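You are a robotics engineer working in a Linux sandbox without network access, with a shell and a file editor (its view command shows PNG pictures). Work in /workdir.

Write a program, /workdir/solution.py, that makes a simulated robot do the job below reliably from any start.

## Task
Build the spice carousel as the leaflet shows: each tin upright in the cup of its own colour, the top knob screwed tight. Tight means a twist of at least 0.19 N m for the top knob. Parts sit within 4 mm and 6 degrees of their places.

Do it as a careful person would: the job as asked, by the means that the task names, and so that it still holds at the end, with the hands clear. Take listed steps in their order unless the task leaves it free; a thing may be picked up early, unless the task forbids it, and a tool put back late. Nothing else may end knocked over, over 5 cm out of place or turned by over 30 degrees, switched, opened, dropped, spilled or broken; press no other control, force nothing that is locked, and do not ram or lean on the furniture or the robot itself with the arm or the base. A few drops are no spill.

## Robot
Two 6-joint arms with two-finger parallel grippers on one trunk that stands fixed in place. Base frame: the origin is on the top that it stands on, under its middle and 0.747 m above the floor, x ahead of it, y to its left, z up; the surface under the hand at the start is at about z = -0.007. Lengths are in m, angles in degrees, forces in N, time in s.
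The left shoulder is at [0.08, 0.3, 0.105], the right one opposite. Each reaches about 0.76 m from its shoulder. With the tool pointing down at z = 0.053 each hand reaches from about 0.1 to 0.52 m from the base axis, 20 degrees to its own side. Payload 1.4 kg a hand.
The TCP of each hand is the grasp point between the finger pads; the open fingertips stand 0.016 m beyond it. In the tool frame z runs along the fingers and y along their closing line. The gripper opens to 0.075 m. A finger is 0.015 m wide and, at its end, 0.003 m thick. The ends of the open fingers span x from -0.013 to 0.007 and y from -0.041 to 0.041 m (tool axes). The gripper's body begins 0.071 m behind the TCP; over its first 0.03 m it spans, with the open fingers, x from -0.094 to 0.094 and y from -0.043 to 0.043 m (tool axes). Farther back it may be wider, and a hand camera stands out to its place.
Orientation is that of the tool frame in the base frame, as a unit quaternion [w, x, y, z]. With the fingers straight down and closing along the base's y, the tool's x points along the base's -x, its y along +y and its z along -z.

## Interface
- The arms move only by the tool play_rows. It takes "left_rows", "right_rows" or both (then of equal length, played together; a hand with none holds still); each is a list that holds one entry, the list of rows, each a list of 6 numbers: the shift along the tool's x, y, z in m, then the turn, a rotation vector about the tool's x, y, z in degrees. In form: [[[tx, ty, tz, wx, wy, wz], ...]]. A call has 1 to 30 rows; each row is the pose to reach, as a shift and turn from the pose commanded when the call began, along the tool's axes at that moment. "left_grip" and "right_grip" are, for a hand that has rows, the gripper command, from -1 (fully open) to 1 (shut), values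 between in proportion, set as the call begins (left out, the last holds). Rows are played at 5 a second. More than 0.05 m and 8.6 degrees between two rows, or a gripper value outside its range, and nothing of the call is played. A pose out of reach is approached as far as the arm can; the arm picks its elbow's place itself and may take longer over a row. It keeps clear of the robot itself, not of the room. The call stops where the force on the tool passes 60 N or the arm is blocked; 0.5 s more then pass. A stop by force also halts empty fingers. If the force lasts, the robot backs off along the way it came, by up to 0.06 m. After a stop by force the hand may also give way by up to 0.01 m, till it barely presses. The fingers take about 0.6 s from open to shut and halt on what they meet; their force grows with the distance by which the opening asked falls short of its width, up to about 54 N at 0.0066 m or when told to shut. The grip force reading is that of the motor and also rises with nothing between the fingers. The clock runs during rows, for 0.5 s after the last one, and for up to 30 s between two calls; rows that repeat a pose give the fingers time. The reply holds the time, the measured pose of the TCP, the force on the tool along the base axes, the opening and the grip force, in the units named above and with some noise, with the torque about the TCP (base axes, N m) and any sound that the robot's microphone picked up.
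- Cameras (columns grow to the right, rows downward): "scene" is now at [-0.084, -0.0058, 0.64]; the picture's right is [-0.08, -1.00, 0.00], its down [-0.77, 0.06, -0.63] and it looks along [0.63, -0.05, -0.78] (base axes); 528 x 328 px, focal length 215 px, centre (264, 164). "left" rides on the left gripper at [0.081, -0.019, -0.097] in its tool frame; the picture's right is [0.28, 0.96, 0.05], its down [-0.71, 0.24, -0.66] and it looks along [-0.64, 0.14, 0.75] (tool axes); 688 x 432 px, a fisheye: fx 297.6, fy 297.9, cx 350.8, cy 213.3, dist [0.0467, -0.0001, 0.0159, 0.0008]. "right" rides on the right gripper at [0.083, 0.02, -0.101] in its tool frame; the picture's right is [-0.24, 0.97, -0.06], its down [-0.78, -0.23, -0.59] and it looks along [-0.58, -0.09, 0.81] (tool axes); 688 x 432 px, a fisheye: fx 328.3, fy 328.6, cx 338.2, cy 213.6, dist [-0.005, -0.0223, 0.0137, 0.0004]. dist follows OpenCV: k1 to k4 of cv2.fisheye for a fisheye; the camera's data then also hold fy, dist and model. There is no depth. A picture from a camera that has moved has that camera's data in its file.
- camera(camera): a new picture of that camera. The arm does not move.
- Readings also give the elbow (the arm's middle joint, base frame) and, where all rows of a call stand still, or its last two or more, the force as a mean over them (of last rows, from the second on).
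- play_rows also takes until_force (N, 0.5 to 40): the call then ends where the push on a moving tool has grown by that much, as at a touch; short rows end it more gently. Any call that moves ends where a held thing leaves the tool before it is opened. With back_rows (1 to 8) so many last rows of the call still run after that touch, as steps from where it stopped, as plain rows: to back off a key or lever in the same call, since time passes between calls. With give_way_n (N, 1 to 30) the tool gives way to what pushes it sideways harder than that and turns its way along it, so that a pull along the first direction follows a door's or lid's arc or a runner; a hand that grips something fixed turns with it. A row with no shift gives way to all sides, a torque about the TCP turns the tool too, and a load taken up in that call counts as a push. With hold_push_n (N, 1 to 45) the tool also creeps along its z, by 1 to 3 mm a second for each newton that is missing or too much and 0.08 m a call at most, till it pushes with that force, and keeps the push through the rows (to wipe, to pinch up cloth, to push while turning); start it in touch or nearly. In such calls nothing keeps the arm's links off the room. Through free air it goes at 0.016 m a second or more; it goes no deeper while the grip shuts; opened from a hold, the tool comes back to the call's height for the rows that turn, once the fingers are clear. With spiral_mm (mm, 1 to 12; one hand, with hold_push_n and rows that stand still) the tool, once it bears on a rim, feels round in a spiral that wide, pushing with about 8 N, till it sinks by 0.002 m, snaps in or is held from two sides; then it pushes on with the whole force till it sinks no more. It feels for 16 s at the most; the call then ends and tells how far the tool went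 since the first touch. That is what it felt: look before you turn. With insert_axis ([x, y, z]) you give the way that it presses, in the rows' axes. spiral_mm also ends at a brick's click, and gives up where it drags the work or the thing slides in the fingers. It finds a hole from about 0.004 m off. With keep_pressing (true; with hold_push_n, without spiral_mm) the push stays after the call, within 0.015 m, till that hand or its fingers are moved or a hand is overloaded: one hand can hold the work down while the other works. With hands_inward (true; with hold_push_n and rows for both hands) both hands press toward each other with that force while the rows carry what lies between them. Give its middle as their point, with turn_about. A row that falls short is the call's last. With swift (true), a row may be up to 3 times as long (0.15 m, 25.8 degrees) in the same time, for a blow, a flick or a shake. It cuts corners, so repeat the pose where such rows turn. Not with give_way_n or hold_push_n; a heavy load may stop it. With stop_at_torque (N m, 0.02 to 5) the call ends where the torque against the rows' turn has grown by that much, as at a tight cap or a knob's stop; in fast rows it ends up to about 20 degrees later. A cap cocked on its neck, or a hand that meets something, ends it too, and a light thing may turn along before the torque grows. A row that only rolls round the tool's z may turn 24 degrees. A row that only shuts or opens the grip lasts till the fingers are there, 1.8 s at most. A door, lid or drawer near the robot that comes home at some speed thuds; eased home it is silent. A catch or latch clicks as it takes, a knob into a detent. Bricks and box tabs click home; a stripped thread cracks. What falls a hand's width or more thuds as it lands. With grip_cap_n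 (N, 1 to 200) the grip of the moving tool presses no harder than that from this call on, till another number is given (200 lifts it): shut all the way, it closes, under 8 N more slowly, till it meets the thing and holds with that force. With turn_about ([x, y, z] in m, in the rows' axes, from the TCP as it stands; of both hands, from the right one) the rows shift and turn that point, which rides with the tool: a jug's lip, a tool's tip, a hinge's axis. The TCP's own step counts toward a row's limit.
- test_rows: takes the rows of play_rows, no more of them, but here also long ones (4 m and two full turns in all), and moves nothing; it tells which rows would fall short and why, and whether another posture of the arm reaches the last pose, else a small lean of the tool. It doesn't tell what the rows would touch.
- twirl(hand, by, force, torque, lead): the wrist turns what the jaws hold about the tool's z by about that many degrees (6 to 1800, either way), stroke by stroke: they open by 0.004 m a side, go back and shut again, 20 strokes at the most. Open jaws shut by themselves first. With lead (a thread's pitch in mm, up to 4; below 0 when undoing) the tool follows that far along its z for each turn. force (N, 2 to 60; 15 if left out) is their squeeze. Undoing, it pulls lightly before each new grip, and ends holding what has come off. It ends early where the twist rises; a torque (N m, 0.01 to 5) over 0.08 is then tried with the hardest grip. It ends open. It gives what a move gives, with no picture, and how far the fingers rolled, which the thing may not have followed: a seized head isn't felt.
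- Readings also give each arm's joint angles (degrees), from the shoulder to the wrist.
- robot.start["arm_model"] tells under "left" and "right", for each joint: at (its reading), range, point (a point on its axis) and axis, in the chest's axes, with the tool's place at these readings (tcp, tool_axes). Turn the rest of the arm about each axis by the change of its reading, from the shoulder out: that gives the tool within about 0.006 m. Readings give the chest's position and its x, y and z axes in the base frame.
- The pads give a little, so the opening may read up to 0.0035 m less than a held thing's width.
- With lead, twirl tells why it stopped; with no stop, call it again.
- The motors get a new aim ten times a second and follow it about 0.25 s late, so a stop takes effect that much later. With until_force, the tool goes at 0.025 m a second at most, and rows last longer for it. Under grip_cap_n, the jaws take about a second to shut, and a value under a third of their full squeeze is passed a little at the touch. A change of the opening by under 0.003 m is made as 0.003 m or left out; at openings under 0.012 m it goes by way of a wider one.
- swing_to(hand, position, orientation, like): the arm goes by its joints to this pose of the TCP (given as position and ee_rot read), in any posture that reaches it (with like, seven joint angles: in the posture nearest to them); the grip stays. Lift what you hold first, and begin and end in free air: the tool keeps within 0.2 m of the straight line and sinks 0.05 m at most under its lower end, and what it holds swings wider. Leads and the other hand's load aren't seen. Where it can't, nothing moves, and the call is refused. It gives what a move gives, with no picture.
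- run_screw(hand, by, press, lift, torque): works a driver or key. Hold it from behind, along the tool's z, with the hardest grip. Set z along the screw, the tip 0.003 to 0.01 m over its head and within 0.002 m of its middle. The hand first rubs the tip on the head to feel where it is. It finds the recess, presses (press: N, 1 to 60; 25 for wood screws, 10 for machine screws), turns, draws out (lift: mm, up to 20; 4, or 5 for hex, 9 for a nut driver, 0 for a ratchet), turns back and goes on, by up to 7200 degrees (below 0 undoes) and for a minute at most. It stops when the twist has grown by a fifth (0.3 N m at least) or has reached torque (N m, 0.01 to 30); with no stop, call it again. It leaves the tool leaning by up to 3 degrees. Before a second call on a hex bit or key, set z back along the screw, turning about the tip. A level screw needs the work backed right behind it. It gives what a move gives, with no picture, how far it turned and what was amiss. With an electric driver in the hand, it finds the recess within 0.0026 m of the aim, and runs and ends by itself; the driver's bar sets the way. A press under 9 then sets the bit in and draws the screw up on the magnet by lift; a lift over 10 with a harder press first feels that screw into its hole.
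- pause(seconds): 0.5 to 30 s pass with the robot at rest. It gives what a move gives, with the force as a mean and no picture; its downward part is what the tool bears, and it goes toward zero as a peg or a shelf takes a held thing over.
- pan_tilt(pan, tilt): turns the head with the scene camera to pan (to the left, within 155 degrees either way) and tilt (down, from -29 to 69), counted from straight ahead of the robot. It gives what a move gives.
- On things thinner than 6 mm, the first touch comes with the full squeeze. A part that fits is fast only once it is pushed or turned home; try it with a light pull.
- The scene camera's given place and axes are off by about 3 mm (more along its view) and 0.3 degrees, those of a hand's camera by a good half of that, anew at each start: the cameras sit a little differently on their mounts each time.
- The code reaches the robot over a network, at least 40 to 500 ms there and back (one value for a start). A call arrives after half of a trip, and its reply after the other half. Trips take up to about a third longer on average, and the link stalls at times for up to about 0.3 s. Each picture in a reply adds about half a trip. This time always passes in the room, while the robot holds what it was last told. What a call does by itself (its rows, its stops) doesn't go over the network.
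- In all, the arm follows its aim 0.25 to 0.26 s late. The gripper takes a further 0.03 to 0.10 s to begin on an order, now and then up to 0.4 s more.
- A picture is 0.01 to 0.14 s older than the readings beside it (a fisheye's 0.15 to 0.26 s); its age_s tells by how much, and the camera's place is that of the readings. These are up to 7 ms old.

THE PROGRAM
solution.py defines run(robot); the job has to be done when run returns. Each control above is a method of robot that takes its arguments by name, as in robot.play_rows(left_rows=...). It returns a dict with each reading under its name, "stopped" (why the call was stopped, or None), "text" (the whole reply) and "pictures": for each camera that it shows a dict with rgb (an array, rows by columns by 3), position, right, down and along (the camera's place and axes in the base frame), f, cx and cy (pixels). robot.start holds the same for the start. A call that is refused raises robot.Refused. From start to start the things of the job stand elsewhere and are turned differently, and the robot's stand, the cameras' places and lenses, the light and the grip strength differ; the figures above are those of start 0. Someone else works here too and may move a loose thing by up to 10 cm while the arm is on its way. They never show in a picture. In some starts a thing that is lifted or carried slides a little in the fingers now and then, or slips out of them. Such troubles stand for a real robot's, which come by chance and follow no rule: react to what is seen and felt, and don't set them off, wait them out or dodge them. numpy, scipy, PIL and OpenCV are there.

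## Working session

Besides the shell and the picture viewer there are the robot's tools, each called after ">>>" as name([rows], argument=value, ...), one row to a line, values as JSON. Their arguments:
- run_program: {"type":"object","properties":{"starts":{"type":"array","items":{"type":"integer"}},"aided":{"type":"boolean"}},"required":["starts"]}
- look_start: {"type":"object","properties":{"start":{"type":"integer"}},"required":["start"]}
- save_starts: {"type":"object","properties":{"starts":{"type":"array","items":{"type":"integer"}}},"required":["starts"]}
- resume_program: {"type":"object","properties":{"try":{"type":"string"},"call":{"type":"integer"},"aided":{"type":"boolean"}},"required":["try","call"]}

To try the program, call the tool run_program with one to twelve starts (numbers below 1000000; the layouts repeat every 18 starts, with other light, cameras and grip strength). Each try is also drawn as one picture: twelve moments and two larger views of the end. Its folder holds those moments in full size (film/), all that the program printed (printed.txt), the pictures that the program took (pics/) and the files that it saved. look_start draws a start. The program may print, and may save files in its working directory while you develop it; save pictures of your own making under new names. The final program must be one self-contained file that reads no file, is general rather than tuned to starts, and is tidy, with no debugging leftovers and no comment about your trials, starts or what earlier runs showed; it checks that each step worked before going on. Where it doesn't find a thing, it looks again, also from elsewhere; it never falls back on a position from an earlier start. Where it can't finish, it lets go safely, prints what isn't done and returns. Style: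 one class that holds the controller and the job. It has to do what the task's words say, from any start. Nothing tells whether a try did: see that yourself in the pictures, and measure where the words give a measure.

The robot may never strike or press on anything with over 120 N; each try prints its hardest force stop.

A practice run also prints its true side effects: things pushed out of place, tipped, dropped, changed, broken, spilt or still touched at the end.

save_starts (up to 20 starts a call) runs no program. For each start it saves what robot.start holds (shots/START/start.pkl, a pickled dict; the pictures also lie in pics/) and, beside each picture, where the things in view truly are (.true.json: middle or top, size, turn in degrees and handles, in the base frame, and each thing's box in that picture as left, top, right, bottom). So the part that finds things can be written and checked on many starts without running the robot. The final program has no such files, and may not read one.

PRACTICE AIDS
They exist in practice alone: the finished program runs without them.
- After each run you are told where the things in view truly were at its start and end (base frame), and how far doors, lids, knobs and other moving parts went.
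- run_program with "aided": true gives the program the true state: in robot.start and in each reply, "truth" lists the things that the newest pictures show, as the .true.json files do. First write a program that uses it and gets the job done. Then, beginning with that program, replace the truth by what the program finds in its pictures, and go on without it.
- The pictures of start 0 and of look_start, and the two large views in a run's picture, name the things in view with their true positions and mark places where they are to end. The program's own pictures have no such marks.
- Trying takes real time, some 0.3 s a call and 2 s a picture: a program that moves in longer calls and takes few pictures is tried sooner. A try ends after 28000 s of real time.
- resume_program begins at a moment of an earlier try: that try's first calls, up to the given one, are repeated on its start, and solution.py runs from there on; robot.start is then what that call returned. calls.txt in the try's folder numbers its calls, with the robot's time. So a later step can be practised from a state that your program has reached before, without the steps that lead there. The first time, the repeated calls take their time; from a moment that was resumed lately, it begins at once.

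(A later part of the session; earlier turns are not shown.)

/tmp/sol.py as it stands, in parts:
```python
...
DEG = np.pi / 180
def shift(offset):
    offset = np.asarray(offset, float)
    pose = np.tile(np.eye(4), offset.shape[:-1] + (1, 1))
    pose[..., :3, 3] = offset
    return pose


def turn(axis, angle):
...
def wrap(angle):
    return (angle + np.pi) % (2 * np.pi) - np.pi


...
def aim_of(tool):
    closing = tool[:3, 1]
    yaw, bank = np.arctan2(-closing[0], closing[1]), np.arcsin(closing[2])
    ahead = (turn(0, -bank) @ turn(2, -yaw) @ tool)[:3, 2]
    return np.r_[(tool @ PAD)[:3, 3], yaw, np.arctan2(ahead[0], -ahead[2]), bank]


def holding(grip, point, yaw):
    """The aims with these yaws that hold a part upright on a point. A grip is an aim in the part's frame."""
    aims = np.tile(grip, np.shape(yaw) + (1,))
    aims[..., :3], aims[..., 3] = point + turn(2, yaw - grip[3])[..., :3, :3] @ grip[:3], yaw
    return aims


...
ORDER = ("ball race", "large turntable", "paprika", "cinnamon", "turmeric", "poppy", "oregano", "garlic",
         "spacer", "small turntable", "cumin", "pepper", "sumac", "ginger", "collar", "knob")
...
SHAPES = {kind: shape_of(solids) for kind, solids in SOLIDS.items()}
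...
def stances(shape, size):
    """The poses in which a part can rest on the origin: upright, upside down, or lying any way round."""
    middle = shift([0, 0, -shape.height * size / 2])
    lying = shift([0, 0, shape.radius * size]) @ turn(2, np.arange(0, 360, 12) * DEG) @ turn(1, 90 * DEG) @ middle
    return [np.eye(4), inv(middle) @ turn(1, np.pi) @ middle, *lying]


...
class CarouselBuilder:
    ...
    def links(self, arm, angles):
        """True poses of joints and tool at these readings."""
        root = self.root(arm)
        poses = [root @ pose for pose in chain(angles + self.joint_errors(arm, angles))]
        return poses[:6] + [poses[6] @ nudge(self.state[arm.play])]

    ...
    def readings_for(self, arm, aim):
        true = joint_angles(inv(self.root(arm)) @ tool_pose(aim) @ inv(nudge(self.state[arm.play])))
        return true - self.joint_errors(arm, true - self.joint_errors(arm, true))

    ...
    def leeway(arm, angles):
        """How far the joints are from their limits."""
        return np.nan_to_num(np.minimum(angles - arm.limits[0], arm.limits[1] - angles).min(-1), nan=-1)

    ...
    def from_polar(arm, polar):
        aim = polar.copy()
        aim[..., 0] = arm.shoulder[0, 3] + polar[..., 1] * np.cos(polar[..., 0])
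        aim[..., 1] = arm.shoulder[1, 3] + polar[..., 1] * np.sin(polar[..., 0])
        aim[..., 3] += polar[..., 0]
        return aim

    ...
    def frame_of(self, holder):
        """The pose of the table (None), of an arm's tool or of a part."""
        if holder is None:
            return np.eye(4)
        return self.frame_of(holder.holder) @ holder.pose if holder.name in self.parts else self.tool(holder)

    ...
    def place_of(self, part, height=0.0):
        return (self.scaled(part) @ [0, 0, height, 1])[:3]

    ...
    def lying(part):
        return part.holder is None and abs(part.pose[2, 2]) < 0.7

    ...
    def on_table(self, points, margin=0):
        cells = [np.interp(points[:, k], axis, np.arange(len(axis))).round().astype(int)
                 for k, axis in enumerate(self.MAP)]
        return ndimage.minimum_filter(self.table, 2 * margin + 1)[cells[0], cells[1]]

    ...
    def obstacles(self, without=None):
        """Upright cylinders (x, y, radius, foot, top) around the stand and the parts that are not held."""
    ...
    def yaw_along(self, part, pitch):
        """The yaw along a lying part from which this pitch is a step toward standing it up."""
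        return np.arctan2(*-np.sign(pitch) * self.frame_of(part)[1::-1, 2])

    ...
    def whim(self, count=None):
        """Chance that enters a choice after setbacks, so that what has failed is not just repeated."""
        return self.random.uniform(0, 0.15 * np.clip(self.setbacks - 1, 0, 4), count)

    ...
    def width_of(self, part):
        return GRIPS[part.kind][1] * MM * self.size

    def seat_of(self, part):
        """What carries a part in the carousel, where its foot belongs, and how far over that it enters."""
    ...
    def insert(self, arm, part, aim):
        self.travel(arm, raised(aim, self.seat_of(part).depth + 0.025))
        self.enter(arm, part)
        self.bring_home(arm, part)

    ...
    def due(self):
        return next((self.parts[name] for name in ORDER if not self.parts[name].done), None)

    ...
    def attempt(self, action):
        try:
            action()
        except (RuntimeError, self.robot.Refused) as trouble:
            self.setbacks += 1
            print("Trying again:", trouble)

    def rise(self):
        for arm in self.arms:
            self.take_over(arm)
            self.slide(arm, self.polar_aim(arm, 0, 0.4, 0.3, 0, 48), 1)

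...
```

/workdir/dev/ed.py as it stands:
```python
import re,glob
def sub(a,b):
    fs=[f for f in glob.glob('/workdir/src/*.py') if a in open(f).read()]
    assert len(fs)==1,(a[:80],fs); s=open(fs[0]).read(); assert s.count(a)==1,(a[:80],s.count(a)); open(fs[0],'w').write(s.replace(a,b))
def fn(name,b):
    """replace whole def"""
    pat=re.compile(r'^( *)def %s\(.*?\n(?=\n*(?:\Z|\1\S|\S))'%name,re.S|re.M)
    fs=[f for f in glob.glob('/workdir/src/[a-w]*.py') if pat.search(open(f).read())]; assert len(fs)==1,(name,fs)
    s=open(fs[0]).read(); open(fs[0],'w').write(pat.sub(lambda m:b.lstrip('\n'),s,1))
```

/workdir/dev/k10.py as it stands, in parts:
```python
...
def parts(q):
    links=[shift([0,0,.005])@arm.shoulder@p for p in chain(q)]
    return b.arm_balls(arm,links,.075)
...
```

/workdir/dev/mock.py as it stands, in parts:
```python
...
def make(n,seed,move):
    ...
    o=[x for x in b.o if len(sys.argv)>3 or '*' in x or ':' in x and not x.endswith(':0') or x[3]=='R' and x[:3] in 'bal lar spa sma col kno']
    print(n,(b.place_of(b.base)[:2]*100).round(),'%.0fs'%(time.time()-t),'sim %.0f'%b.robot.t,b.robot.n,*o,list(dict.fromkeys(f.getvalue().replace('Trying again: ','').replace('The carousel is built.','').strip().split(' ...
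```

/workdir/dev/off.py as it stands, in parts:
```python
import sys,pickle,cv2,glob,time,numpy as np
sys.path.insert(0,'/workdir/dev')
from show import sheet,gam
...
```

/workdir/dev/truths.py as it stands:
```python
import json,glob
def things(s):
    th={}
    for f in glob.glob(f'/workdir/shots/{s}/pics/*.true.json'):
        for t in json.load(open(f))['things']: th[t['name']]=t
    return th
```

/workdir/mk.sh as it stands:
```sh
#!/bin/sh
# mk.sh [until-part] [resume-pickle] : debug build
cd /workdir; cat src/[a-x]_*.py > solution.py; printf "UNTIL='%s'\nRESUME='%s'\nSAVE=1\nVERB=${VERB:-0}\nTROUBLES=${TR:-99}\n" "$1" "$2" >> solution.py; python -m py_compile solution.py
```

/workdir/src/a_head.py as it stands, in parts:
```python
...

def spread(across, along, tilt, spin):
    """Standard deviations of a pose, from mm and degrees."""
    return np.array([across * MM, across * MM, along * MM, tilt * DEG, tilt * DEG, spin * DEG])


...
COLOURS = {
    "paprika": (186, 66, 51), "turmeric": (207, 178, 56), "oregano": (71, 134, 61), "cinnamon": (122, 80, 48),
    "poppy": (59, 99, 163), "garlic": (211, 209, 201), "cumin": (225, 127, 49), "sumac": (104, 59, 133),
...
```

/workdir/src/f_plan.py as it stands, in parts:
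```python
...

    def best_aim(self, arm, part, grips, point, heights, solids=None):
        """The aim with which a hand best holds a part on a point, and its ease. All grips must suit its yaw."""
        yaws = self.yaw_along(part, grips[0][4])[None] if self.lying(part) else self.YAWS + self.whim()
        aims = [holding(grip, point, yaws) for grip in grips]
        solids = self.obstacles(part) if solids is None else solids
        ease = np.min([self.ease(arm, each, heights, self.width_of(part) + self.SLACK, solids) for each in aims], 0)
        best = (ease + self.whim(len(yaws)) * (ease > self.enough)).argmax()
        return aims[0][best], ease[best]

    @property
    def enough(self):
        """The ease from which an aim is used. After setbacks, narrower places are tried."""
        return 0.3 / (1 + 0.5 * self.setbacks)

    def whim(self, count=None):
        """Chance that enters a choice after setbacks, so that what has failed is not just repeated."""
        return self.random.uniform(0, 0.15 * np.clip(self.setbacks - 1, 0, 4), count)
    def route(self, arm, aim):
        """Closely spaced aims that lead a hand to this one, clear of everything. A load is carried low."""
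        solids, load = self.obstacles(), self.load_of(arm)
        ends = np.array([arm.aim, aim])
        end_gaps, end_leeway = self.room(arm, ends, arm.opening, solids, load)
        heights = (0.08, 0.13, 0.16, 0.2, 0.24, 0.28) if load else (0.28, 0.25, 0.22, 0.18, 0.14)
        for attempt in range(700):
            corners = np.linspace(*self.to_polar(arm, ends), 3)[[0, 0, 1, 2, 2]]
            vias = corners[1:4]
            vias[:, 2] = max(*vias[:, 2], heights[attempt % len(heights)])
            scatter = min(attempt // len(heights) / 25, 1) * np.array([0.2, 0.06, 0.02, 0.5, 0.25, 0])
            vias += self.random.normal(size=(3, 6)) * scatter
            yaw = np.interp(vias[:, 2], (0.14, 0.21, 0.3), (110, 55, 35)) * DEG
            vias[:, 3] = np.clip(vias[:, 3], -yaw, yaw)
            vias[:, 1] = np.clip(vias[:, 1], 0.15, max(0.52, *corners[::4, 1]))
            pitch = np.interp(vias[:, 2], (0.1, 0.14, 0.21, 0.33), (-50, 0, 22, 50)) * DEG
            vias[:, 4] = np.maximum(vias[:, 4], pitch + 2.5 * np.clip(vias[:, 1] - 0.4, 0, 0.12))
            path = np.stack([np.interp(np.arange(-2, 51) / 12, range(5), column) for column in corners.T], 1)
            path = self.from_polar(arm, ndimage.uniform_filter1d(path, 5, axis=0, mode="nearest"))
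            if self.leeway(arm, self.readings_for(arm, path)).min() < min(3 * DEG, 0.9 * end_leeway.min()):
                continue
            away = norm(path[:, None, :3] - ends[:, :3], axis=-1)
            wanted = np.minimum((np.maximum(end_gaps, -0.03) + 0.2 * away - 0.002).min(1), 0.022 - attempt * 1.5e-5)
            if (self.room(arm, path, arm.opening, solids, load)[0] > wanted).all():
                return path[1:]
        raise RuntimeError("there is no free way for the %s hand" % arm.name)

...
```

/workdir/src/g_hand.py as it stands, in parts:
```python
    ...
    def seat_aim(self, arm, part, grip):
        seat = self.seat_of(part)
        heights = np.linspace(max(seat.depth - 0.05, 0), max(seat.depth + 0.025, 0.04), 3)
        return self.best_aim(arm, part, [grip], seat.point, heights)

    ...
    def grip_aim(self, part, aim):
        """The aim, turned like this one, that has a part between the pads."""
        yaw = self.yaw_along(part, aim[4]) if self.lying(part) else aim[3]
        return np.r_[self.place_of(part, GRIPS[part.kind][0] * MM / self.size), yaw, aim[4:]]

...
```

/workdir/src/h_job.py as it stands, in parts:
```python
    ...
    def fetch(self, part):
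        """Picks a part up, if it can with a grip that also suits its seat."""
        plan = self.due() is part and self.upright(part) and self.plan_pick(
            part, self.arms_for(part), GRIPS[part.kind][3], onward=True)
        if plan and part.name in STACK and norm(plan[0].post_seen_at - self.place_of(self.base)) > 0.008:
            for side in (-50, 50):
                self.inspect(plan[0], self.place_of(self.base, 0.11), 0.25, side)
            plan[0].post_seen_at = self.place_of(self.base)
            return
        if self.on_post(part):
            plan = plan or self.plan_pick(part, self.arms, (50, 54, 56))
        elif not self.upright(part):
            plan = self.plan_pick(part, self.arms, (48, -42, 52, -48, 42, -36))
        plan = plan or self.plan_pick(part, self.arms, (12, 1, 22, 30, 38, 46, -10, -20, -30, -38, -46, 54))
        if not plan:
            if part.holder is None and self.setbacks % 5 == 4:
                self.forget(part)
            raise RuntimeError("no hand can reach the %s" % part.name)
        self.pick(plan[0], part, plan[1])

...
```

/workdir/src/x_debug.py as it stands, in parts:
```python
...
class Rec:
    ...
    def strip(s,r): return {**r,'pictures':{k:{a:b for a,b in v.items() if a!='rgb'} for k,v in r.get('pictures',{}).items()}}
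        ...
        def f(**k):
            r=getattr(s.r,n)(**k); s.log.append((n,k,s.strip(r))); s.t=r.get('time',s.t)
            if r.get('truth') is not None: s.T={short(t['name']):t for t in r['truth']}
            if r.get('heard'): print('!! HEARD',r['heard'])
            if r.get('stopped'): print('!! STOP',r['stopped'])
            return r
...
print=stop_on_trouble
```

View /workdir/pics/a.png

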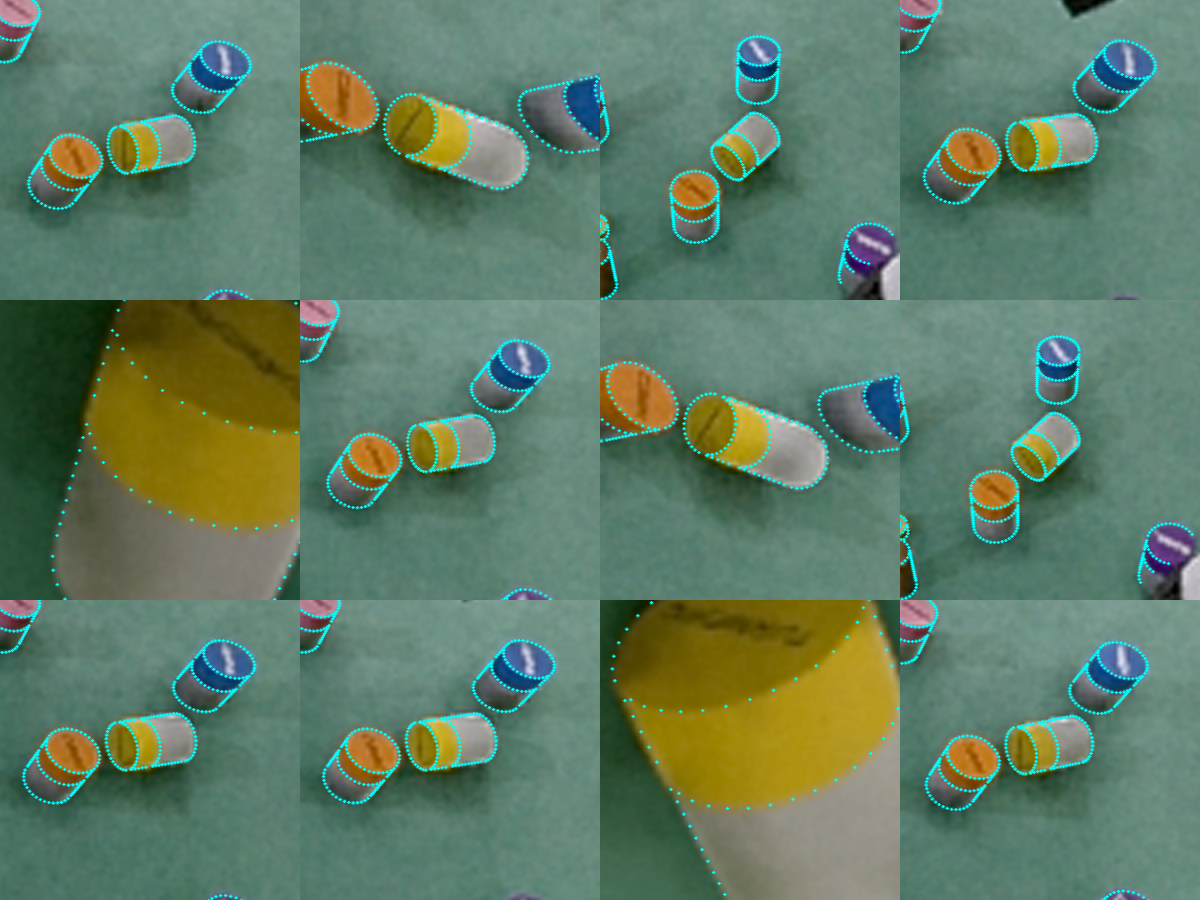

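```bash
cd /workdir && cat > dev/mock2.py <<'E'
from mock import *
class M2(M):
    def forget(s,p):
        F=s.frame_of(p); mid=s.place_of(p,SHAPES[p.kind].height/2); st=stances(SHAPES[p.kind],s.size)
        if p.holder is not None: p.pose=shift(mid*[1,1,0])@turn(2,np.arctan2(*F[1::-1,2]))@st[2]; p.holder=None; s.o[-1]+='_'
import mock; mock.M=M2
seed=int(sys.argv[1])
for n in range(18):
    b=make(n,seed,0); rg=np.random.default_rng(n+50*seed); name=['turmeric','pepper','spacer','knob','paprika','ginger'][rg.integers(6)]; p=b.parts[name]
    for k in ORDER[:ORDER.index(name)]:
        q=b.parts[k]; s=b.seat_of(q); q.holder=s.holder; q.pose=inv(b.frame_of(s.holder))@shift(s.point); q.done=True
    O=b.obstacles(p); at0=b.place_of(p)
    while True:
        at=at0+rg.normal(0,.08,3)*[1,1,0]
        if (norm(O[:,:2]-at[:2],axis=1)-O[:,2]).min()>.035 and b.on_table(at[None],4)[0]: break
    k=1 if rg.random()<.2 else rg.integers(2,32)
    p.pose=shift(at)@stances(SHAPES[p.kind],b.size)[k]; f=io.StringIO(); t=time.time()
    with contextlib.redirect_stdout(f):
        b.rise()
        for a in b.arms: a.aligned=True; a.post_seen_at=b.place_of(b.base)
        for _ in range(14):
            if b.due() is p: b.attempt(b.step)
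    print(n,(at[:2]*100).round(),k,p.done,'%.0fs'%(time.time()-t),*b.o,b.setbacks,[x for x in dict.fromkeys(f.getvalue().replace('Trying again: ','').strip().split('\n')) if x[:1]!='@'],flush=True)
E
export OMP_NUM_THREADS=1 && (timeout 550 python dev/mock2.py 0 > /tmp/m0 2>&1 & timeout 550 python dev/mock2.py 1 > /tmp/m1 2>&1; wait; cat /tmp/m0 /tmp/m1 | cut -c1-230); TR=8 sh mk.sh poppy /workdir/runs/032_start64/st0276.pkl
```

```text
0 [40.  2.] 21 True 1s ginR48* ginR46 0 ['']
1 [ 27. -12.] 17 True 1s spaL42* spaL46>46:0 0 ['']
2 [ 43. -30.] 9 False 3s ginR-36 ginR-36 ginR-36 ginR-36 ginR-42 ginR-36 ginR-36 ginR-36 ginR-42 ginR-42 ginR-42 ginR-42 ginR-42 ginR-42 14 ['there is no free way for the right hand']
3 [ 33. -17.] 1 True 3s papR42*_ papR48* papL22 papL22 papL22 papL22 papR30 4 ['there is no free way for the right hand']
4 [ 19. -23.] 30 True 1s papR-10*_ papR-42 0 ['']
5 [ 47. -24.] 1 True 1s papR42*_ papR42* papR12 0 ['']
6 [ 54. -29.] 18 True 2s spaR42*** spaR52 spaR52>52:0 3 ['there is no free way for the right hand']
7 [34.  5.] 20 False 5s ginL1*_ ginL48* ginR30 ginR30 ginR30 ginR30 ginR30 ginL30 ginR30 ginR30 ginR38 10 ['no hand can reach the ginger', 'there is no free way for the left hand']
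8 [26. -5.] 11 True 3s papL1*_ papL48* papL22 papL22 papL30 papL30 6 ['no hand can reach the paprika', 'there is no free way for the left hand']
9 [12.  8.] 28 False 4s spaR48* spaL46 spaL46 spaL52 spaL52 spaL52 spaL46 spaL52 spaL52 spaL46 spaL52 spaL42 spaL52 12 ['there is no free way for the right hand']
10 [ 51. -41.] 30 False 0s 14 ['no hand can reach the paprika']
11 [ 23. -21.] 1 True 2s turL42*_ turL42* turL12 0 ['']
12 [ 59. -11.] 9 False 0s 14 ['no hand can reach the knob']
13 [-4. 22.] 1 True 1s ginR42*_ ginR42* ginR38 0 ['']
14 [ 14. -20.] 26 False 5s turR12*_ turR48* turL30 turL22 turL22 turL38 turL22 turL38 turL46 turL38 10 ['no hand can reach the turmeric', 'there is no free way for the right hand']
15 [ 44. -28.] 22 False 5s ginR42* ginL46 ginL46 ginL46 ginL46 ginL46 ginL46 ginL46 ginL46 ginL46 ginL46 ginL46 ginL46 12 ['there is no free way for the right hand']
16 [59. -7.] 19 False 3s knoR48********** knoL44 knoL44 knoL44 12 ['there is no free way for the right hand']
17 [40.  3.] 27 False 6s papR42* papL12 papL12 papL12 papL22 papR30 papL22 papL30 papR38 papL46 papL22 papR38 papR30 12 ['there is no free way for the right hand']
0 [18. -6.] 25 False 7s papR48* papL12 papL12 papL22 papL12 papL12 papL30 papL12 papL12 papL22 papL22 papL22 papL30 12 ['there is no free way for the right hand']
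1 [ 15. -14.] 30 False 3s spaR-42 spaR-42 spaR-36 spaR-36 spaR-42 spaR-36 spaR-36 spaR-36 spaR-42 spaR-42 spaR-42 spaR-42 spaR-42 spaR-42 14 ['there is no free way for the right hand']
2 [ 49. -27.] 20 True 1s ginR48* ginR38 ginR38 1 ['there is no free way for the right hand']
3 [63. -9.] 2 False 0s 14 ['no hand can reach the paprika']
4 [47.  4.] 1 True 1s pepL42*_ pepL-42 0 ['']
5 [ 19. -10.] 26 True 1s ginR48* ginR22 0 ['']
6 [42.  6.] 23 False 4s spaR42*** spaL46 spaL52 spaL46 spaL52 spaL42 spaL52 spaL46 spaL52 spaL42 spaR52 11 ['there is no free way for the right hand']
7 [52. -6.] 22 False 4s turR22*_ turR48*********** 11 ['there is no free way for the right hand']
8 [ 20. -37.] 11 False 3s knoR42* knoL44 knoL44 knoL44 knoL44 knoL44 knoL44 knoL44 knoL44 knoL44 knoL44 knoL44 knoL44 12 ['there is no free way for the right hand']
9 [ 9. -8.] 19 False 7s papR1*_ papR48* papL12 papL12 papL22 papL12 papL22 papL22 papL22 papL22 papL12 papL22 10 ['there is no free way for the right hand']
10 [ 48. -13.] 11 False 6s pepL48********** pepL38 pepR30 pepL38 12 ['there is no free way for the left hand']
11 [46. -4.] 13 False 4s spaR-20 spaR-20 spaR-20 spaR-20 spaR-10 spaR-10 spaR-20 spaR-10 spaR-20 spaR-10 spaR-20 spaR-10 spaR-20 14 ['no hand can reach the spacer', 'there is no free way for the right hand']
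12 [ 27. -23.] 20 True 2s spaR1*_ spaR42* spaR46>46:0 0 ['']
13 [ 36. -16.] 18 True 1s spaR42* spaL46 spaL46 spaR52>52:0 2 ['there is no free way for the right hand']
14 [ 45. -41.] 30 False 0s 14 ['no hand can reach the knob']
15 [26. 18.] 3 True 8s pepL-10*_ pepL-42* pepL46 3 ['there is no free way for the left hand']
16 [11. 11.] 29 True 1s ginR48* ginR38 0 ['']
17 [38.  6.] 14 True 2s papL12*_ papL42* papL22 papL22 1 ['there is no free way for the left hand']
```

>>> resume_program(try="032_start64", call=276, aided=true)

```text
start 64: the program ran to its end; ended at 689 s after 67 calls; force stops 0; side effects: none; picture: runs/035_start64/film.png
truly, at the start (base frame, m): carousel base middle [0.17, 0.018, 0.096], turned -122.0 degrees; ball race middle [0.51, -0.114, -0.002], turned 57.0 degrees; paprika tin middle [0.525, -0.416, 0.02], turned -88.0 degrees; turmeric tin middle [0.275, -0.515, 0.02], turned 124.0 degrees; oregano tin middle [0.133, -0.186, 0.02], turned 110.0 degrees; cinnamon tin middle [0.373, -0.327, 0.02], turned -178.0 degrees; poppy tin middle [0.402, -0.454, 0.02], turned -10.0 degrees; garlic tin middle [0.085, -0.563, 0.02], turned 149.0 degrees; large turntable middle [0.248, 0.304, 0.01], turned 85.0 degrees; cumin tin middle [0.287, -0.292, 0.02], turned -170.0 degrees; sumac tin middle [0.144, -0.387, 0.02], turned 22.0 degrees; pepper tin middle [0.51, -0.197, 0.02], turned 40.0 degrees; ginger tin middle [0.457, -0.267, 0.02], turned -135.0 degrees; small turntable middle [0.448, 0.014, 0.021], turned -95.0 degrees; spacer column middle [0.28, -0.178, 0.021], turned 15.0 degrees; brass collar middle [0.337, -0.206, -0.002], turned -147.0 degrees
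truly, at the end (base frame, m): carousel base middle [0.17, 0.019, 0.096], turned -122.0 degrees; ball race middle [0.17, 0.019, 0.016], turned 69.0 degrees; paprika tin middle [0.244, 0.001, 0.057], turned -8.0 degrees; turmeric tin middle [0.223, 0.074, 0.057], turned -158.0 degrees; oregano tin middle [0.133, -0.186, 0.02], turned 110.0 degrees; cinnamon tin middle [0.096, 0.039, 0.057], turned -108.0 degrees; poppy tin middle [0.402, -0.454, 0.02], turned -10.0 degrees; garlic tin middle [0.085, -0.563, 0.02], turned 149.0 degrees; large turntable middle [0.17, 0.019, 0.041], turned -45.0 degrees; sumac tin middle [0.144, -0.387, 0.02], turned 22.0 degrees; small turntable middle [0.448, 0.014, 0.021], turned -95.0 degrees; spacer column middle [0.28, -0.178, 0.021], turned 15.0 degrees; brass collar middle [0.337, -0.206, -0.002], turned -147.0 degrees; top knob middle [0.41, -0.138, 0.009], turned 148.0 degrees; leaflet middle [0.649, -0.07, 0.12], turned -89.0 degrees
```

```bash
cd /workdir && python dev/lg.py 035_64 | cut -c1-700; python - <<'E'
import sys; sys.path.insert(0,'/workdir/dev')
from ed import *
sub('''            path = np.stack([np.interp(np.arange(-2, 51) / 12, range(5), column) for column in corners.T], 1)
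''','''            knots = np.tile(np.arange(5.0), (6, 1))
            knots[4, 1::2] += (ends[:, 4] < 0) * self.random.uniform(0.3, 0.8, 2) * [-1, 1]
            path = np.stack([np.interp(np.arange(-2, 51) / 12, *column) for column in zip(knots, corners.T)], 1)
''')
E
sed -i "s/ if x\[:1\]!='@'\]/ if x[:1]=='@' and 'fetch\\\\']' not in x or x[:2]=='no'][:2]/" dev/mock2.py
export OMP_NUM_THREADS=1 && (timeout 550 python dev/mock2.py 0 > /tmp/m0 2>&1 & timeout 550 python dev/mock2.py 1 > /tmp/m1 2>&1; wait; cat /tmp/m0 /tmp/m1 | grep -v " 0 \[" | sed -E 's/( [a-z]{3}[LR]-?[0-9]+){5,}/ .../' | cut -c1-260)
```

```text
=== 035_64 <0 forget turmeric (377 -395 118)> <0 the turmeric is not in the hand>
10 pick right turmeric (327 -361 22)(-75 48 0) s.84#5 <22 set_down right turmeric> s.94#8 c2(89.1 -467.9)t3 s.96#9
33 pick right turmeric (321 -388 43)(-20 12 0) s.88#11 | 48 ins(224 78 81)(80 12 -0) s.76#14 c9(-2.9 -0.9)t1 d6 d12 s.73#15 off(-0.5 -1.0 0.4)0.4 <67 END real 106 sim 689 cpu 5>
6 [ 54. -29.] 18 True 2s spaR42*** spaR52 spaR52 spaR52 spaR52>52:0 5 ["@ spacer ['deliver', 'set_down', 'set_down', 'travel', 'route', 'route'] [[1.0, 462.0, 85.0, 11.0, 42.0, 0.0]] [   3.  501.  116. -113.  -36.    0.]", "@ spacer ['fetch', 'pick', 'pick', '
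7 [34.  5.] 20 True 3s ginL1*_ ginL48*** ginR38 ginL30 4 ['no hand can reach the ginger', "@ ginger ['deliver', 'set_down', 'set_down', 'travel', 'route', 'route'] [[-36.0, 422.0, 93.0, 76.0, 48.0, 0.0]] [ -31.  444.  113. -109.  -32.   -0.]"]
8 [26. -5.] 11 False 4s papL1*_ papL48* ... 10 ['no hand can reach the paprika', "@ paprika ['fetch', 'pick', 'pick', 'travel', 'route', 'route'] [[-39.0, 490.0, 112.0, 115.0, -32.0, -0.0]] [-39. 490. 113.  -9.  30.   0.]"]
10 [ 51. -41.] 30 False 0s 14 ['no hand can reach the paprika']
12 [ 59. -11.] 9 False 0s 14 ['no hand can reach the knob']
14 [ 14. -20.] 26 False 6s turR12*_ turR48* ... 10 ['no hand can reach the turmeric', "@ turmeric ['fetch', 'pick', 'pick', 'travel', 'park', 'route', 'route'] [[60.0, 197.0, 112.0, -135.0, -32.0, 0.0]] [-128.  470.  240.    0.   45.    0.]"]
16 [59. -7.] 19 False 3s knoR48************* 13 ["@ knob ['deliver', 'set_down', 'set_down', 'travel', 'route', 'route'] [[23.0, 564.0, 87.0, 1.0, 48.0, 0.0]] [  25.  506.   95. -115.  -32.    0.]", "@ knob ['deliver', 'set_down', 'set_down', 'travel', 'route'
17 [40.  3.] 27 False 6s papR42** ... 12 ["@ paprika ['deliver', 'set_down', 'set_down', 'travel', 'route', 'route'] [[42.0, 470.0, 92.0, 78.0, 42.0, 0.0]] [ 44. 502. 113. 116. -36.   0.]", "@ paprika ['fetch', 'pick', 'pick', 'travel', 'park', 'route', 'route
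0 [18. -6.] 25 True 2s papR48* papL12 papL12 papL12 papL12 3 ["@ paprika ['fetch', 'pick', 'pick', 'travel', 'park', 'route', 'route'] [[64.0, 277.0, 112.0, -124.0, -32.0, -0.0]] [-128.  470.  240.    0.   45.    0.]"]
2 [ 49. -27.] 20 True 1s ginR48* ginR38 ginR38 1 ["@ ginger ['fetch', 'pick', 'pick', 'travel', 'route', 'route'] [[6.0, 463.0, 112.0, 114.0, -32.0, 0.0]] [  6. 463. 113.   4.  38.   0.]"]
3 [63. -9.] 2 False 0s 14 ['no hand can reach the paprika']
6 [42.  6.] 23 False 4s spaR42************* 13 ["@ spacer ['deliver', 'set_down', 'set_down', 'travel', 'route', 'route'] [[44.0, 497.0, 85.0, 28.0, 42.0, 0.0]] [  46.  545.  116. -116.  -36.   -0.]", "@ spacer ['deliver', 'set_down', 'set_down', 'travel', 'ro
7 [52. -6.] 22 False 4s turR22*_ turR48*********** 11 ["@ turmeric ['deliver', 'set_down', 'set_down', 'travel', 'route', 'route'] [[24.0, 524.0, 93.0, -24.0, 48.0, 0.0]] [ 24. 524. 113. 116. -32.  -0.]", "@ turmeric ['deliver', 'set_down', 'set_down', 'travel
10 [ 48. -13.] 11 False 5s pepL48************* 13 ["@ pepper ['deliver', 'set_down', 'set_down', 'travel', 'route', 'route'] [[-45.0, 590.0, 92.0, -27.0, 48.0, 0.0]] [ -41.  503.  113. -119.  -32.   -0.]", "@ pepper ['deliver', 'set_down', 'set_down', 'travel'
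11 [46. -4.] 13 False 4s ...*_ spaL48 11 ['no hand can reach the spacer', "@ spacer ['fetch', 'pick', 'pick', 'travel', 'route', 'route'] [[0.0, 400.0, 300.0, 0.0, 48.0, 0.0]] [ 35. 471.  85.  97. -15.   0.]"]
14 [ 45. -41.] 30 False 0s 14 ['no hand can reach the knob']
17 [38.  6.] 14 True 2s papL12*_ papL42* papL22 papL22 1 ["@ paprika ['fetch', 'pick', 'pick', 'travel', 'route', 'route'] [[-37.0, 450.0, 112.0, 117.0, -36.0, -0.0]] [-37. 450. 113.  -3.  22.   0.]"]
```

```bash
cd /workdir && python - <<'E'
import sys; sys.path.insert(0,'/workdir/dev')
from ed import *
sub('''            knots = np.tile(np.arange(5.0), (6, 1))
            knots[4, 1::2] += (ends[:, 4] < 0) * self.random.uniform(0.3, 0.8, 2) * [-1, 1]
            path = np.stack([np.interp(np.arange(-2, 51) / 12, *column) for column in zip(knots, corners.T)], 1)
            path = self.from_polar(arm, ndimage.uniform_filter1d(path, 5, axis=0, mode="nearest"))
            if self.leeway(arm, self.readings_for(arm, path)).min() < min(3 * DEG, 0.9 * end_leeway.min()):
                continue
''','''            path = self.from_polar(arm, rounded(corners))
            if self.leeway(arm, self.readings_for(arm, path)).min() < least:
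                angles = self.readings_for(arm, self.from_polar(arm, corners))
                if attempt < 100 or self.leeway(arm, angles).min() < max(least, -2 * DEG):
                    continue
                path = np.array([aim_of(tool) for tool in self.links(arm, rounded(angles))[6]])
''')
sub('''        heights = (0.08, 0.13, 0.16''','''        least = min(3 * DEG, end_leeway.min() - 0.3 * DEG)
        heights = (0.08, 0.13, 0.16''')
sub('''def spread(across''','''def rounded(corners):
    """A path through five corners, which it cuts a little."""
    path = np.stack([np.interp(np.arange(-2, 51) / 12, range(5), column) for column in corners.T], 1)
    return ndimage.uniform_filter1d(path, 5, axis=0, mode="nearest")


def spread(across''')
fn('yaw_along','''
    def heading(self, part):
        """Where the top of a lying part points."""
        return np.arctan2(*self.frame_of(part)[1::-1, 2])
''')
fn('best_aim','''
    def best_aim(self, arm, part, grips, point, heights, solids=None):
        """The aim with which a hand best holds a part on a point, and its ease. All grips must suit its yaw.

        A lying part is taken by its flanks, and best so that the same grip can stand it up.
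        """
        yaws, favour = self.YAWS + self.whim(), self.whim(len(self.YAWS))
        if self.lying(part):
            yaws = self.heading(part) + np.array([0, np.pi])
            favour = abs(grips[0][4] + np.array([90, -90]) * DEG) < 56 * DEG
        aims = [holding(grip, point, yaws) for grip in grips]
        solids = self.obstacles(part) if solids is None else solids
        ease = np.min([self.ease(arm, each, heights, self.width_of(part) + self.SLACK, solids) for each in aims], 0)
        ease += favour * (ease > self.enough)
        return aims[0][ease.argmax()], ease.max()
''')
sub('yaw = self.yaw_along(part, aim[4]) if self.lying(part) else aim[3]','yaw = aim[3] + self.lying(part) * wrap(2 * (self.heading(part) - aim[3])) / 2')
sub('(12, 1, 22, 30, 38, 46, -10, -20, -30, -38, -46, 54)','GRIPS["tin"][3] + (-10, -20, -30, -38, -46, 54)')
E
export OMP_NUM_THREADS=1 && (timeout 550 python dev/mock2.py 0 > /tmp/m0 2>&1 & timeout 550 python dev/mock2.py 1 > /tmp/m1 2>&1; wait; cat /tmp/m0 /tmp/m1 | grep -vE "True.* 0 \[" | sed -E 's/( [a-z]{3}[LR]-?[0-9]+){5,}/ .../' | cut -c1-260)
```

```text
7 [34.  5.] 20 True 2s ginL-36*_ ginR48* ginR30 1 ['no hand can reach the ginger']
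12 [ 59. -11.] 9 False 1s 14 ['no hand can reach the knob']
14 [ 14. -20.] 26 True 2s turR12*_ turR48* turL22 2 ['no hand can reach the turmeric']
3 [63. -9.] 2 False 1s 14 ['no hand can reach the paprika']
11 [46. -4.] 13 True 3s spaR-20*_ spaL42* spaL46>46:0 1 ['no hand can reach the spacer']
```

```bash
cd /workdir && TR=14 sh mk.sh "" && cat > dev/l.sh <<'E'
#!/bin/sh
cd /workdir; python dev/lg.py "$@" | sed -E 's/ s\.[0-9]+#[0-9]+//g; s/pick //; s/ d[0-9]+(~[0-9]+)?( d[0-9]+(~3)?){3,}( d[0-9]+)/ ..\4/g; s/ tg\([lr] base T\)/ B/g; s/ off\(-?[01]\.[0-9] -?[01]\.[0-9] -?[01]\.[0-9]\)[012]\.[0-9]/ ok/g; s/ ins\([^)]*\)/ /g; s/ -?0\)/)/g; s/left /L /; s/right /R /; s/ turntable//g'
E
chmod +x dev/l.sh
```

```text
(no output)
```

>>> run_program(starts=[56,57,59,61,63,69,71,55], aided=true)

```text
start 56: the program ran to its end; ended at 1617 s after 901 calls; force stops 0; side effects: none; picture: runs/036_start56/film.png
truly, at the start (base frame, m): carousel base middle [0.326, 0.165, 0.096], turned -75.0 degrees; paprika tin middle [0.389, -0.085, 0.02], turned 47.0 degrees; turmeric tin middle [0.396, 0.051, 0.02], turned 82.0 degrees; oregano tin middle [0.313, 0.002, 0.02], turned 18.0 degrees; cinnamon tin middle [0.306, -0.358, 0.02], turned -129.0 degrees; poppy tin middle [0.222, -0.049, 0.02], turned -39.0 degrees; garlic tin middle [0.555, -0.15, 0.02], turned 161.0 degrees; large turntable middle [0.303, 0.607, 0.011], turned -172.0 degrees; cumin tin middle [0.111, 0.01, 0.02], turned -36.0 degrees; sumac tin middle [0.25, -0.117, 0.02], turned 59.0 degrees; pepper tin middle [0.11, -0.151, 0.02], turned 19.0 degrees; ginger tin middle [0.474, -0.262, 0.02], turned -118.0 degrees; small turntable middle [0.405, 0.362, 0.021], turned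 -77.0 degrees; spacer column middle [0.457, -0.192, 0.021], turned -61.0 degrees; brass collar middle [0.464, -0.07, -0.001], turned -91.0 degrees; top knob middle [0.356, -0.169, 0.01], turned -63.0 degrees
truly, at the end (base frame, m): paprika tin middle [0.262, 0.21, 0.057], turned 147.0 degrees; turmeric tin middle [0.255, 0.135, 0.057], turned 82.0 degrees; oregano tin middle [0.317, 0.092, 0.057], turned 58.0 degrees; garlic tin middle [0.331, 0.243, 0.057], turned -170.0 degrees; large turntable middle [0.324, 0.167, 0.041], turned 115.0 degrees; cumin tin middle [0.344, 0.12, 0.15], turned 37.0 degrees; sumac tin middle [0.372, 0.188, 0.15], turned 150.0 degrees; pepper tin middle [0.305, 0.215, 0.15], turned 71.0 degrees; ginger tin middle [0.277, 0.148, 0.15], turned -96.0 degrees; small turntable middle [0.324, 0.168, 0.144], turned -113.0 degrees; brass collar middle [0.324, 0.168, 0.179], turned -70.0 degrees; top knob middle [0.324, 0.168, 0.205], turned 85.0 degrees

start 57: the program ran to its end; ended at 1743 s after 813 calls; force stops 0; side effects: none; picture: runs/036_start57/film.png
truly, at the start (base frame, m): carousel base middle [0.227, 0.171, 0.093], turned -30.0 degrees; ball race middle [0.359, 0.007, 0.002], turned -15.0 degrees; paprika tin middle [0.532, -0.203, 0.022], turned -21.0 degrees; turmeric tin middle [0.489, -0.279, 0.022], turned -132.0 degrees; oregano tin middle [0.367, 0.067, 0.022], turned -75.0 degrees; cinnamon tin middle [0.455, 0.003, 0.022], turned 67.0 degrees; poppy tin middle [0.4, -0.175, 0.022], turned 127.0 degrees; garlic tin middle [0.164, -0.453, 0.022], turned -42.0 degrees; large turntable middle [0.274, 0.438, 0.013], turned -114.0 degrees; cumin tin middle [0.366, -0.281, 0.022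], turned 57.0 degrees; sumac tin middle [0.144, 0.011, 0.022], turned 52.0 degrees; pepper tin middle [0.208, -0.253, 0.022], turned 95.0 degrees; ginger tin middle [0.434, -0.108, 0.022], turned -7.0 degrees; small turntable middle [0.417, 0.222, 0.023], turned -84.0 degrees; spacer column middle [0.486, -0.099, 0.023], turned -87.0 degrees; brass collar middle [0.21, -0.168, 0.002], turned 163.0 degrees
truly, at the end (base frame, m): paprika tin middle [0.222, 0.243, 0.056], turned -42.0 degrees; turmeric tin middle [0.161, 0.207, 0.057], turned -144.0 degrees; oregano tin middle [0.162, 0.136, 0.057], turned -8.0 degrees; cinnamon tin middle [0.224, 0.101, 0.057], turned 37.0 degrees; large turntable middle [0.222, 0.172, 0.042], turned 61.0 degrees; cumin tin middle [0.241, 0.127, 0.144], turned 139.0 degrees; sumac tin middle [0.268, 0.19, 0.144], turned 143.0 degrees; pepper tin middle [0.204, 0.217, 0.144], turned 125.0 degrees; ginger tin middle [0.178, 0.154, 0.144], turned -7.0 degrees; small turntable middle [0.222, 0.172, 0.139], turned -113.0 degrees; brass collar middle [0.222, 0.172, 0.171], turned 127.0 degrees; top knob middle [0.223, 0.172, 0.195], turned 90.0 degrees

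start 59: the program ran to its end; ended at 1337 s after 710 calls; force stops 0; side effects: none; picture: runs/036_start59/film.png
truly, at the start (base frame, m): carousel base middle [0.177, 0.093, 0.095], turned 135.0 degrees; ball race middle [0.482, 0.056, 0.0], turned -156.0 degrees; paprika tin middle [0.38, -0.253, 0.021], turned 10.0 degrees; turmeric tin middle [0.182, -0.471, 0.021], turned -47.0 degrees; oregano tin middle [0.37, -0.163, 0.021], turned 121.0 degrees; cinnamon tin middle [0.291, -0.15, 0.021], turned -83.0 degrees; poppy tin middle [0.276, -0.223, 0.021], turned 53.0 degrees; garlic tin middle [0.176, -0.075, 0.021], turned 95.0 degrees; large turntable middle [0.362, 0.428, 0.012], turned -166.0 degrees; cumin tin middle [0.549, -0.266, 0.021], turned 136.0 degrees; sumac tin middle [0.416, -0.395, 0.021], turned -142.0 degrees; pepper tin middle [0.467, -0.116, 0.021], turned 129.0 degrees; ginger tin middle [0.159, -0.23, 0.021], turned 25.0 degrees; small turntable middle [0.438, 0.183, 0.022], turned -98.0 degrees; spacer column middle [0.322, -0.09, 0.022], turned 92.0 degrees; brass collar middle [0.312, -0.002, 0.0], turned 18.0 degrees
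truly, at the end (base frame, m): carousel base middle [0.177, 0.093, 0.095], turned 134.0 degrees; paprika tin middle [0.106, 0.069, 0.057], turned 100.0 degrees; turmeric tin middle [0.161, 0.02, 0.057], turned 3.0 degrees; poppy tin middle [0.192, 0.166, 0.057], turned 144.0 degrees; garlic tin middle [0.121, 0.143, 0.057], turned 85.0 degrees; large turntable middle [0.177, 0.093, 0.041], turned 168.0 degrees; cumin tin middle [0.192, 0.044, 0.148], turned -173.0 degrees; sumac tin middle [0.225, 0.108, 0.148], turned -102.0 degrees; pepper tin middle [0.163, 0.14, 0.148], turned -180.0 degrees; ginger tin middle [0.128, 0.078, 0.148], turned 84.0 degrees; small turntable middle [0.177, 0.093, 0.143], turned -118.0 degrees; brass collar middle [0.178, 0.093, 0.176], turned 97.0 degrees; top knob middle [0.177, 0.093, 0.202], turned 65.0 degrees

start 61: the program ran to its end; ended at 1680 s after 823 calls; force stops 0; side effects: none; picture: runs/036_start61/film.png
truly, at the start (base frame, m): carousel base middle [0.234, 0.164, 0.108], turned 4.0 degrees; ball race middle [0.458, 0.27, 0.006], turned -95.0 degrees; paprika tin middle [0.264, -0.043, 0.029], turned 151.0 degrees; turmeric tin middle [0.504, -0.093, 0.029], turned -115.0 degrees; oregano tin middle [0.207, -0.15, 0.029], turned 58.0 degrees; cinnamon tin middle [0.378, 0.232, 0.029], turned 27.0 degrees; poppy tin middle [0.342, -0.023, 0.029], turned -151.0 degrees; garlic tin middle [0.453, 0.066, 0.029], turned 102.0 degrees; large turntable middle [0.231, 0.672, 0.019], turned -150.0 degrees; cumin tin middle [0.161, -0.026, 0.029], turned 96.0 degrees; sumac tin middle [0.418, -0.151, 0.029], turned 73.0 degrees; pepper tin middle [0.278, 0.346, 0.029], turned 165.0 degrees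; ginger tin middle [0.319, 0.074, 0.029], turned -36.0 degrees; small turntable middle [0.398, 0.42, 0.029], turned -89.0 degrees; spacer column middle [0.289, -0.152, 0.029], turned -49.0 degrees; brass collar middle [0.355, 0.185, 0.006], turned 77.0 degrees
truly, at the end (base frame, m): paprika tin middle [0.246, 0.243, 0.067], turned -162.0 degrees; turmeric tin middle [0.172, 0.214, 0.067], turned -78.0 degrees; oregano tin middle [0.159, 0.136, 0.067], turned 75.0 degrees; cinnamon tin middle [0.221, 0.087, 0.067], turned -16.0 degrees; large turntable middle [0.234, 0.165, 0.051], turned 51.0 degrees; cumin tin middle [0.211, 0.114, 0.165], turned 97.0 degrees; sumac tin middle [0.284, 0.142, 0.165], turned 163.0 degrees; pepper tin middle [0.256, 0.213, 0.165], turned 126.0 degrees; ginger tin middle [0.185, 0.186, 0.165], turned -7.0 degrees; small turntable middle [0.234, 0.164, 0.159], turned -160.0 degrees; brass collar middle [0.234, 0.164, 0.195], turned 149.0 degrees; top knob middle [0.234, 0.164, 0.222], turned -69.0 degrees

start 63: the program ran to its end; ended at 1626 s after 855 calls; force stops 0; side effects: none; picture: runs/036_start63/film.png
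truly, at the start (base frame, m): carousel base middle [0.263, 0.21, 0.107], turned -92.0 degrees; ball race middle [0.284, 0.365, 0.006], turned 13.0 degrees; paprika tin middle [0.167, -0.029, 0.029], turned 122.0 degrees; turmeric tin middle [0.289, 0.044, 0.029], turned -49.0 degrees; oregano tin middle [0.473, 0.029, 0.029], turned -122.0 degrees; cinnamon tin middle [0.473, 0.207, 0.029], turned 147.0 degrees; poppy tin middle [0.477, -0.092, 0.029], turned -96.0 degrees; garlic tin middle [0.432, -0.25, 0.029], turned -85.0 degrees; large turntable middle [0.488, 0.615, 0.019], turned -108.0 degrees; cumin tin middle [0.31, -0.202, 0.029], turned 129.0 degrees; sumac tin middle [0.407, 0.036, 0.029], turned 108.0 degrees; pepper tin middle [0.301, -0.102, 0.029], turned -52.0 degrees; ginger tin middle [0.377, -0.09, 0.029], turned -78.0 degrees; small turntable middle [0.45, 0.35, 0.029], turned -92.0 degrees; spacer column middle [0.28, -0.032, 0.029], turned 68.0 degrees; brass collar middle [0.542, -0.029, 0.006], turned 103.0 degrees
truly, at the end (base frame, m): paprika tin middle [0.189, 0.232, 0.066], turned -160.0 degrees; turmeric tin middle [0.207, 0.157, 0.066], turned -41.0 degrees; oregano tin middle [0.283, 0.134, 0.066], turned -98.0 degrees; poppy tin middle [0.321, 0.266, 0.066], turned -86.0 degrees; garlic tin middle [0.245, 0.287, 0.066], turned -55.0 degrees; large turntable middle [0.264, 0.211, 0.05], turned 134.0 degrees; cumin tin middle [0.28, 0.159, 0.162], turned 130.0 degrees; sumac tin middle [0.316, 0.226, 0.162], turned 139.0 degrees; pepper tin middle [0.25, 0.261, 0.162], turned -31.0 degrees; ginger tin middle [0.213, 0.195, 0.162], turned -42.0 degrees; small turntable middle [0.264, 0.21, 0.156], turned -119.0 degrees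; brass collar middle [0.264, 0.21, 0.192], turned 121.0 degrees; top knob middle [0.264, 0.21, 0.219], turned -130.0 degrees

start 69: the program ran to its end; ended at 1437 s after 821 calls; force stops 0; side effects: none; picture: runs/036_start69/film.png
truly, at the start (base frame, m): carousel base middle [0.241, 0.351, 0.092], turned -81.0 degrees; ball race middle [0.411, 0.178, -0.002], turned -125.0 degrees; paprika tin middle [0.25, -0.078, 0.019], turned 21.0 degrees; turmeric tin middle [0.04, -0.131, 0.019], turned -62.0 degrees; oregano tin middle [0.394, -0.094, 0.019], turned -81.0 degrees; cinnamon tin middle [0.324, 0.028, 0.019], turned 60.0 degrees; poppy tin middle [0.208, 0.189, 0.019], turned 68.0 degrees; garlic tin middle [0.464, 0.044, 0.019], turned 141.0 degrees; large turntable middle [0.376, 0.57, 0.01], turned 163.0 degrees; cumin tin middle [0.456, -0.184, 0.019], turned 60.0 degrees; sumac tin middle [0.229, -0.305, 0.019], turned -10.0 degrees; pepper tin middle [0.241, 0.084, 0.019], turned 7.0 degrees; ginger tin middle [0.381, -0.162, 0.019], turned 152.0 degrees; small turntable middle [0.464, 0.31, 0.019], turned -112.0 degrees; spacer column middle [0.212, 0.024, 0.019], turned 120.0 degrees; brass collar middle [0.399, 0.099, -0.002], turned -178.0 degrees
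truly, at the end (base frame, m): paprika tin middle [0.171, 0.328, 0.054], turned -18.0 degrees; turmeric tin middle [0.225, 0.28, 0.054], turned -2.0 degrees; oregano tin middle [0.295, 0.303, 0.054], turned 19.0 degrees; garlic tin middle [0.185, 0.4, 0.054], turned 150.0 degrees; large turntable middle [0.24, 0.351, 0.039], turned 169.0 degrees; cumin tin middle [0.267, 0.309, 0.144], turned 69.0 degrees; sumac tin middle [0.283, 0.377, 0.144], turned 100.0 degrees; pepper tin middle [0.214, 0.393, 0.144], turned 46.0 degrees; ginger tin middle [0.198, 0.325, 0.144], turned -127.0 degrees; small turntable middle [0.24, 0.351, 0.139], turned -103.0 degrees; brass collar middle [0.241, 0.351, 0.172], turned -167.0 degrees; top knob middle [0.24, 0.351, 0.197], turned 43.0 degrees

start 71: the program ran to its end; ended at 1616 s after 868 calls; force stops 0; side effects: none; picture: runs/036_start71/film.png
truly, at the start (base frame, m): carousel base middle [0.171, 0.121, 0.097], turned 161.0 degrees; ball race middle [0.462, 0.069, -0.002], turned 26.0 degrees; paprika tin middle [0.375, 0.071, 0.02], turned 31.0 degrees; turmeric tin middle [0.26, -0.33, 0.02], turned 138.0 degrees; oregano tin middle [0.048, -0.149, 0.02], turned -84.0 degrees; cinnamon tin middle [0.263, -0.017, 0.02], turned -5.0 degrees; poppy tin middle [0.507, -0.256, 0.02], turned -63.0 degrees; garlic tin middle [0.303, -0.12, 0.02], turned 85.0 degrees; large turntable middle [0.207, 0.509, 0.011], turned 65.0 degrees; cumin tin middle [0.399, -0.155, 0.02], turned -33.0 degrees; sumac tin middle [0.185, -0.257, 0.02], turned 143.0 degrees; pepper tin middle [0.374, -0.069, 0.02], turned -143.0 degrees; ginger tin middle [0.237, -0.104, 0.02], turned -108.0 degrees; small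 turntable middle [0.4, 0.24, 0.021], turned -108.0 degrees; spacer column middle [0.194, -0.02, 0.021], turned -120.0 degrees; brass collar middle [0.528, -0.125, -0.002], turned 36.0 degrees
truly, at the end (base frame, m): paprika tin middle [0.186, 0.047, 0.057], turned 13.0 degrees; oregano tin middle [0.228, 0.172, 0.057], turned -34.0 degrees; cinnamon tin middle [0.156, 0.196, 0.057], turned 55.0 degrees; poppy tin middle [0.098, 0.146, 0.057], turned 8.0 degrees; garlic tin middle [0.114, 0.071, 0.057], turned 176.0 degrees; large turntable middle [0.171, 0.121, 0.041], turned -109.0 degrees; cumin tin middle [0.135, 0.082, 0.151], turned 27.0 degrees; sumac tin middle [0.209, 0.085, 0.151], turned -176.0 degrees; pepper tin middle [0.205, 0.159, 0.151], turned -142.0 degrees; ginger tin middle [0.132, 0.155, 0.151], turned -97.0 degrees; small turntable middle [0.171, 0.121, 0.145], turned -178.0 degrees; brass collar middle [0.171, 0.121, 0.18], turned 79.0 degrees; top knob middle [0.17, 0.121, 0.206], turned 19.0 degrees

start 55: the program ran to its end; ended at 1802 s after 928 calls; force stops 0; side effects: none; picture: runs/036_start55/film.png
truly, at the start (base frame, m): carousel base middle [0.284, 0.168, 0.097], turned -93.0 degrees; ball race middle [0.469, 0.22, -0.003], turned -26.0 degrees; paprika tin middle [0.433, -0.02, 0.019], turned -55.0 degrees; turmeric tin middle [0.255, -0.047, 0.019], turned -97.0 degrees; oregano tin middle [0.493, -0.056, 0.019], turned -48.0 degrees; cinnamon tin middle [0.393, -0.103, 0.019], turned -137.0 degrees; poppy tin middle [0.29, -0.247, 0.019], turned -95.0 degrees; garlic tin middle [0.152, 0.215, 0.019], turned -1.0 degrees; large turntable middle [0.161, 0.553, 0.009], turned -177.0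 degrees; cumin tin middle [0.534, -0.263, 0.019], turned 16.0 degrees; sumac tin middle [0.31, -0.38, 0.019], turned -111.0 degrees; pepper tin middle [0.488, 0.082, 0.019], turned -127.0 degrees; ginger tin middle [0.136, 0.128, 0.019], turned 92.0 degrees; small turntable middle [0.431, 0.358, 0.02], turned -107.0 degrees; spacer column middle [0.203, -0.146, 0.02], turned 117.0 degrees; brass collar middle [0.364, 0.036, -0.003], turned -143.0 degrees
truly, at the end (base frame, m): paprika tin middle [0.265, 0.244, 0.057], turned -20.0 degrees; turmeric tin middle [0.208, 0.19, 0.057], turned -85.0 degrees; oregano tin middle [0.228, 0.114, 0.057], turned 41.0 degrees; cinnamon tin middle [0.303, 0.091, 0.057], turned -139.0 degrees; large turntable middle [0.284, 0.168, 0.041], turned 74.0 degrees; cumin tin middle [0.271, 0.116, 0.153], turned 73.0 degrees; sumac tin middle [0.336, 0.155, 0.153], turned -7.0 degrees; pepper tin middle [0.297, 0.22, 0.153], turned 160.0 degrees; ginger tin middle [0.232, 0.18, 0.153], turned 102.0 degrees; small turntable middle [0.284, 0.168, 0.147], turned -149.0 degrees; brass collar middle [0.284, 0.168, 0.183], turned 118.0 degrees; top knob middle [0.284, 0.168, 0.21], turned -49.0 degrees
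```

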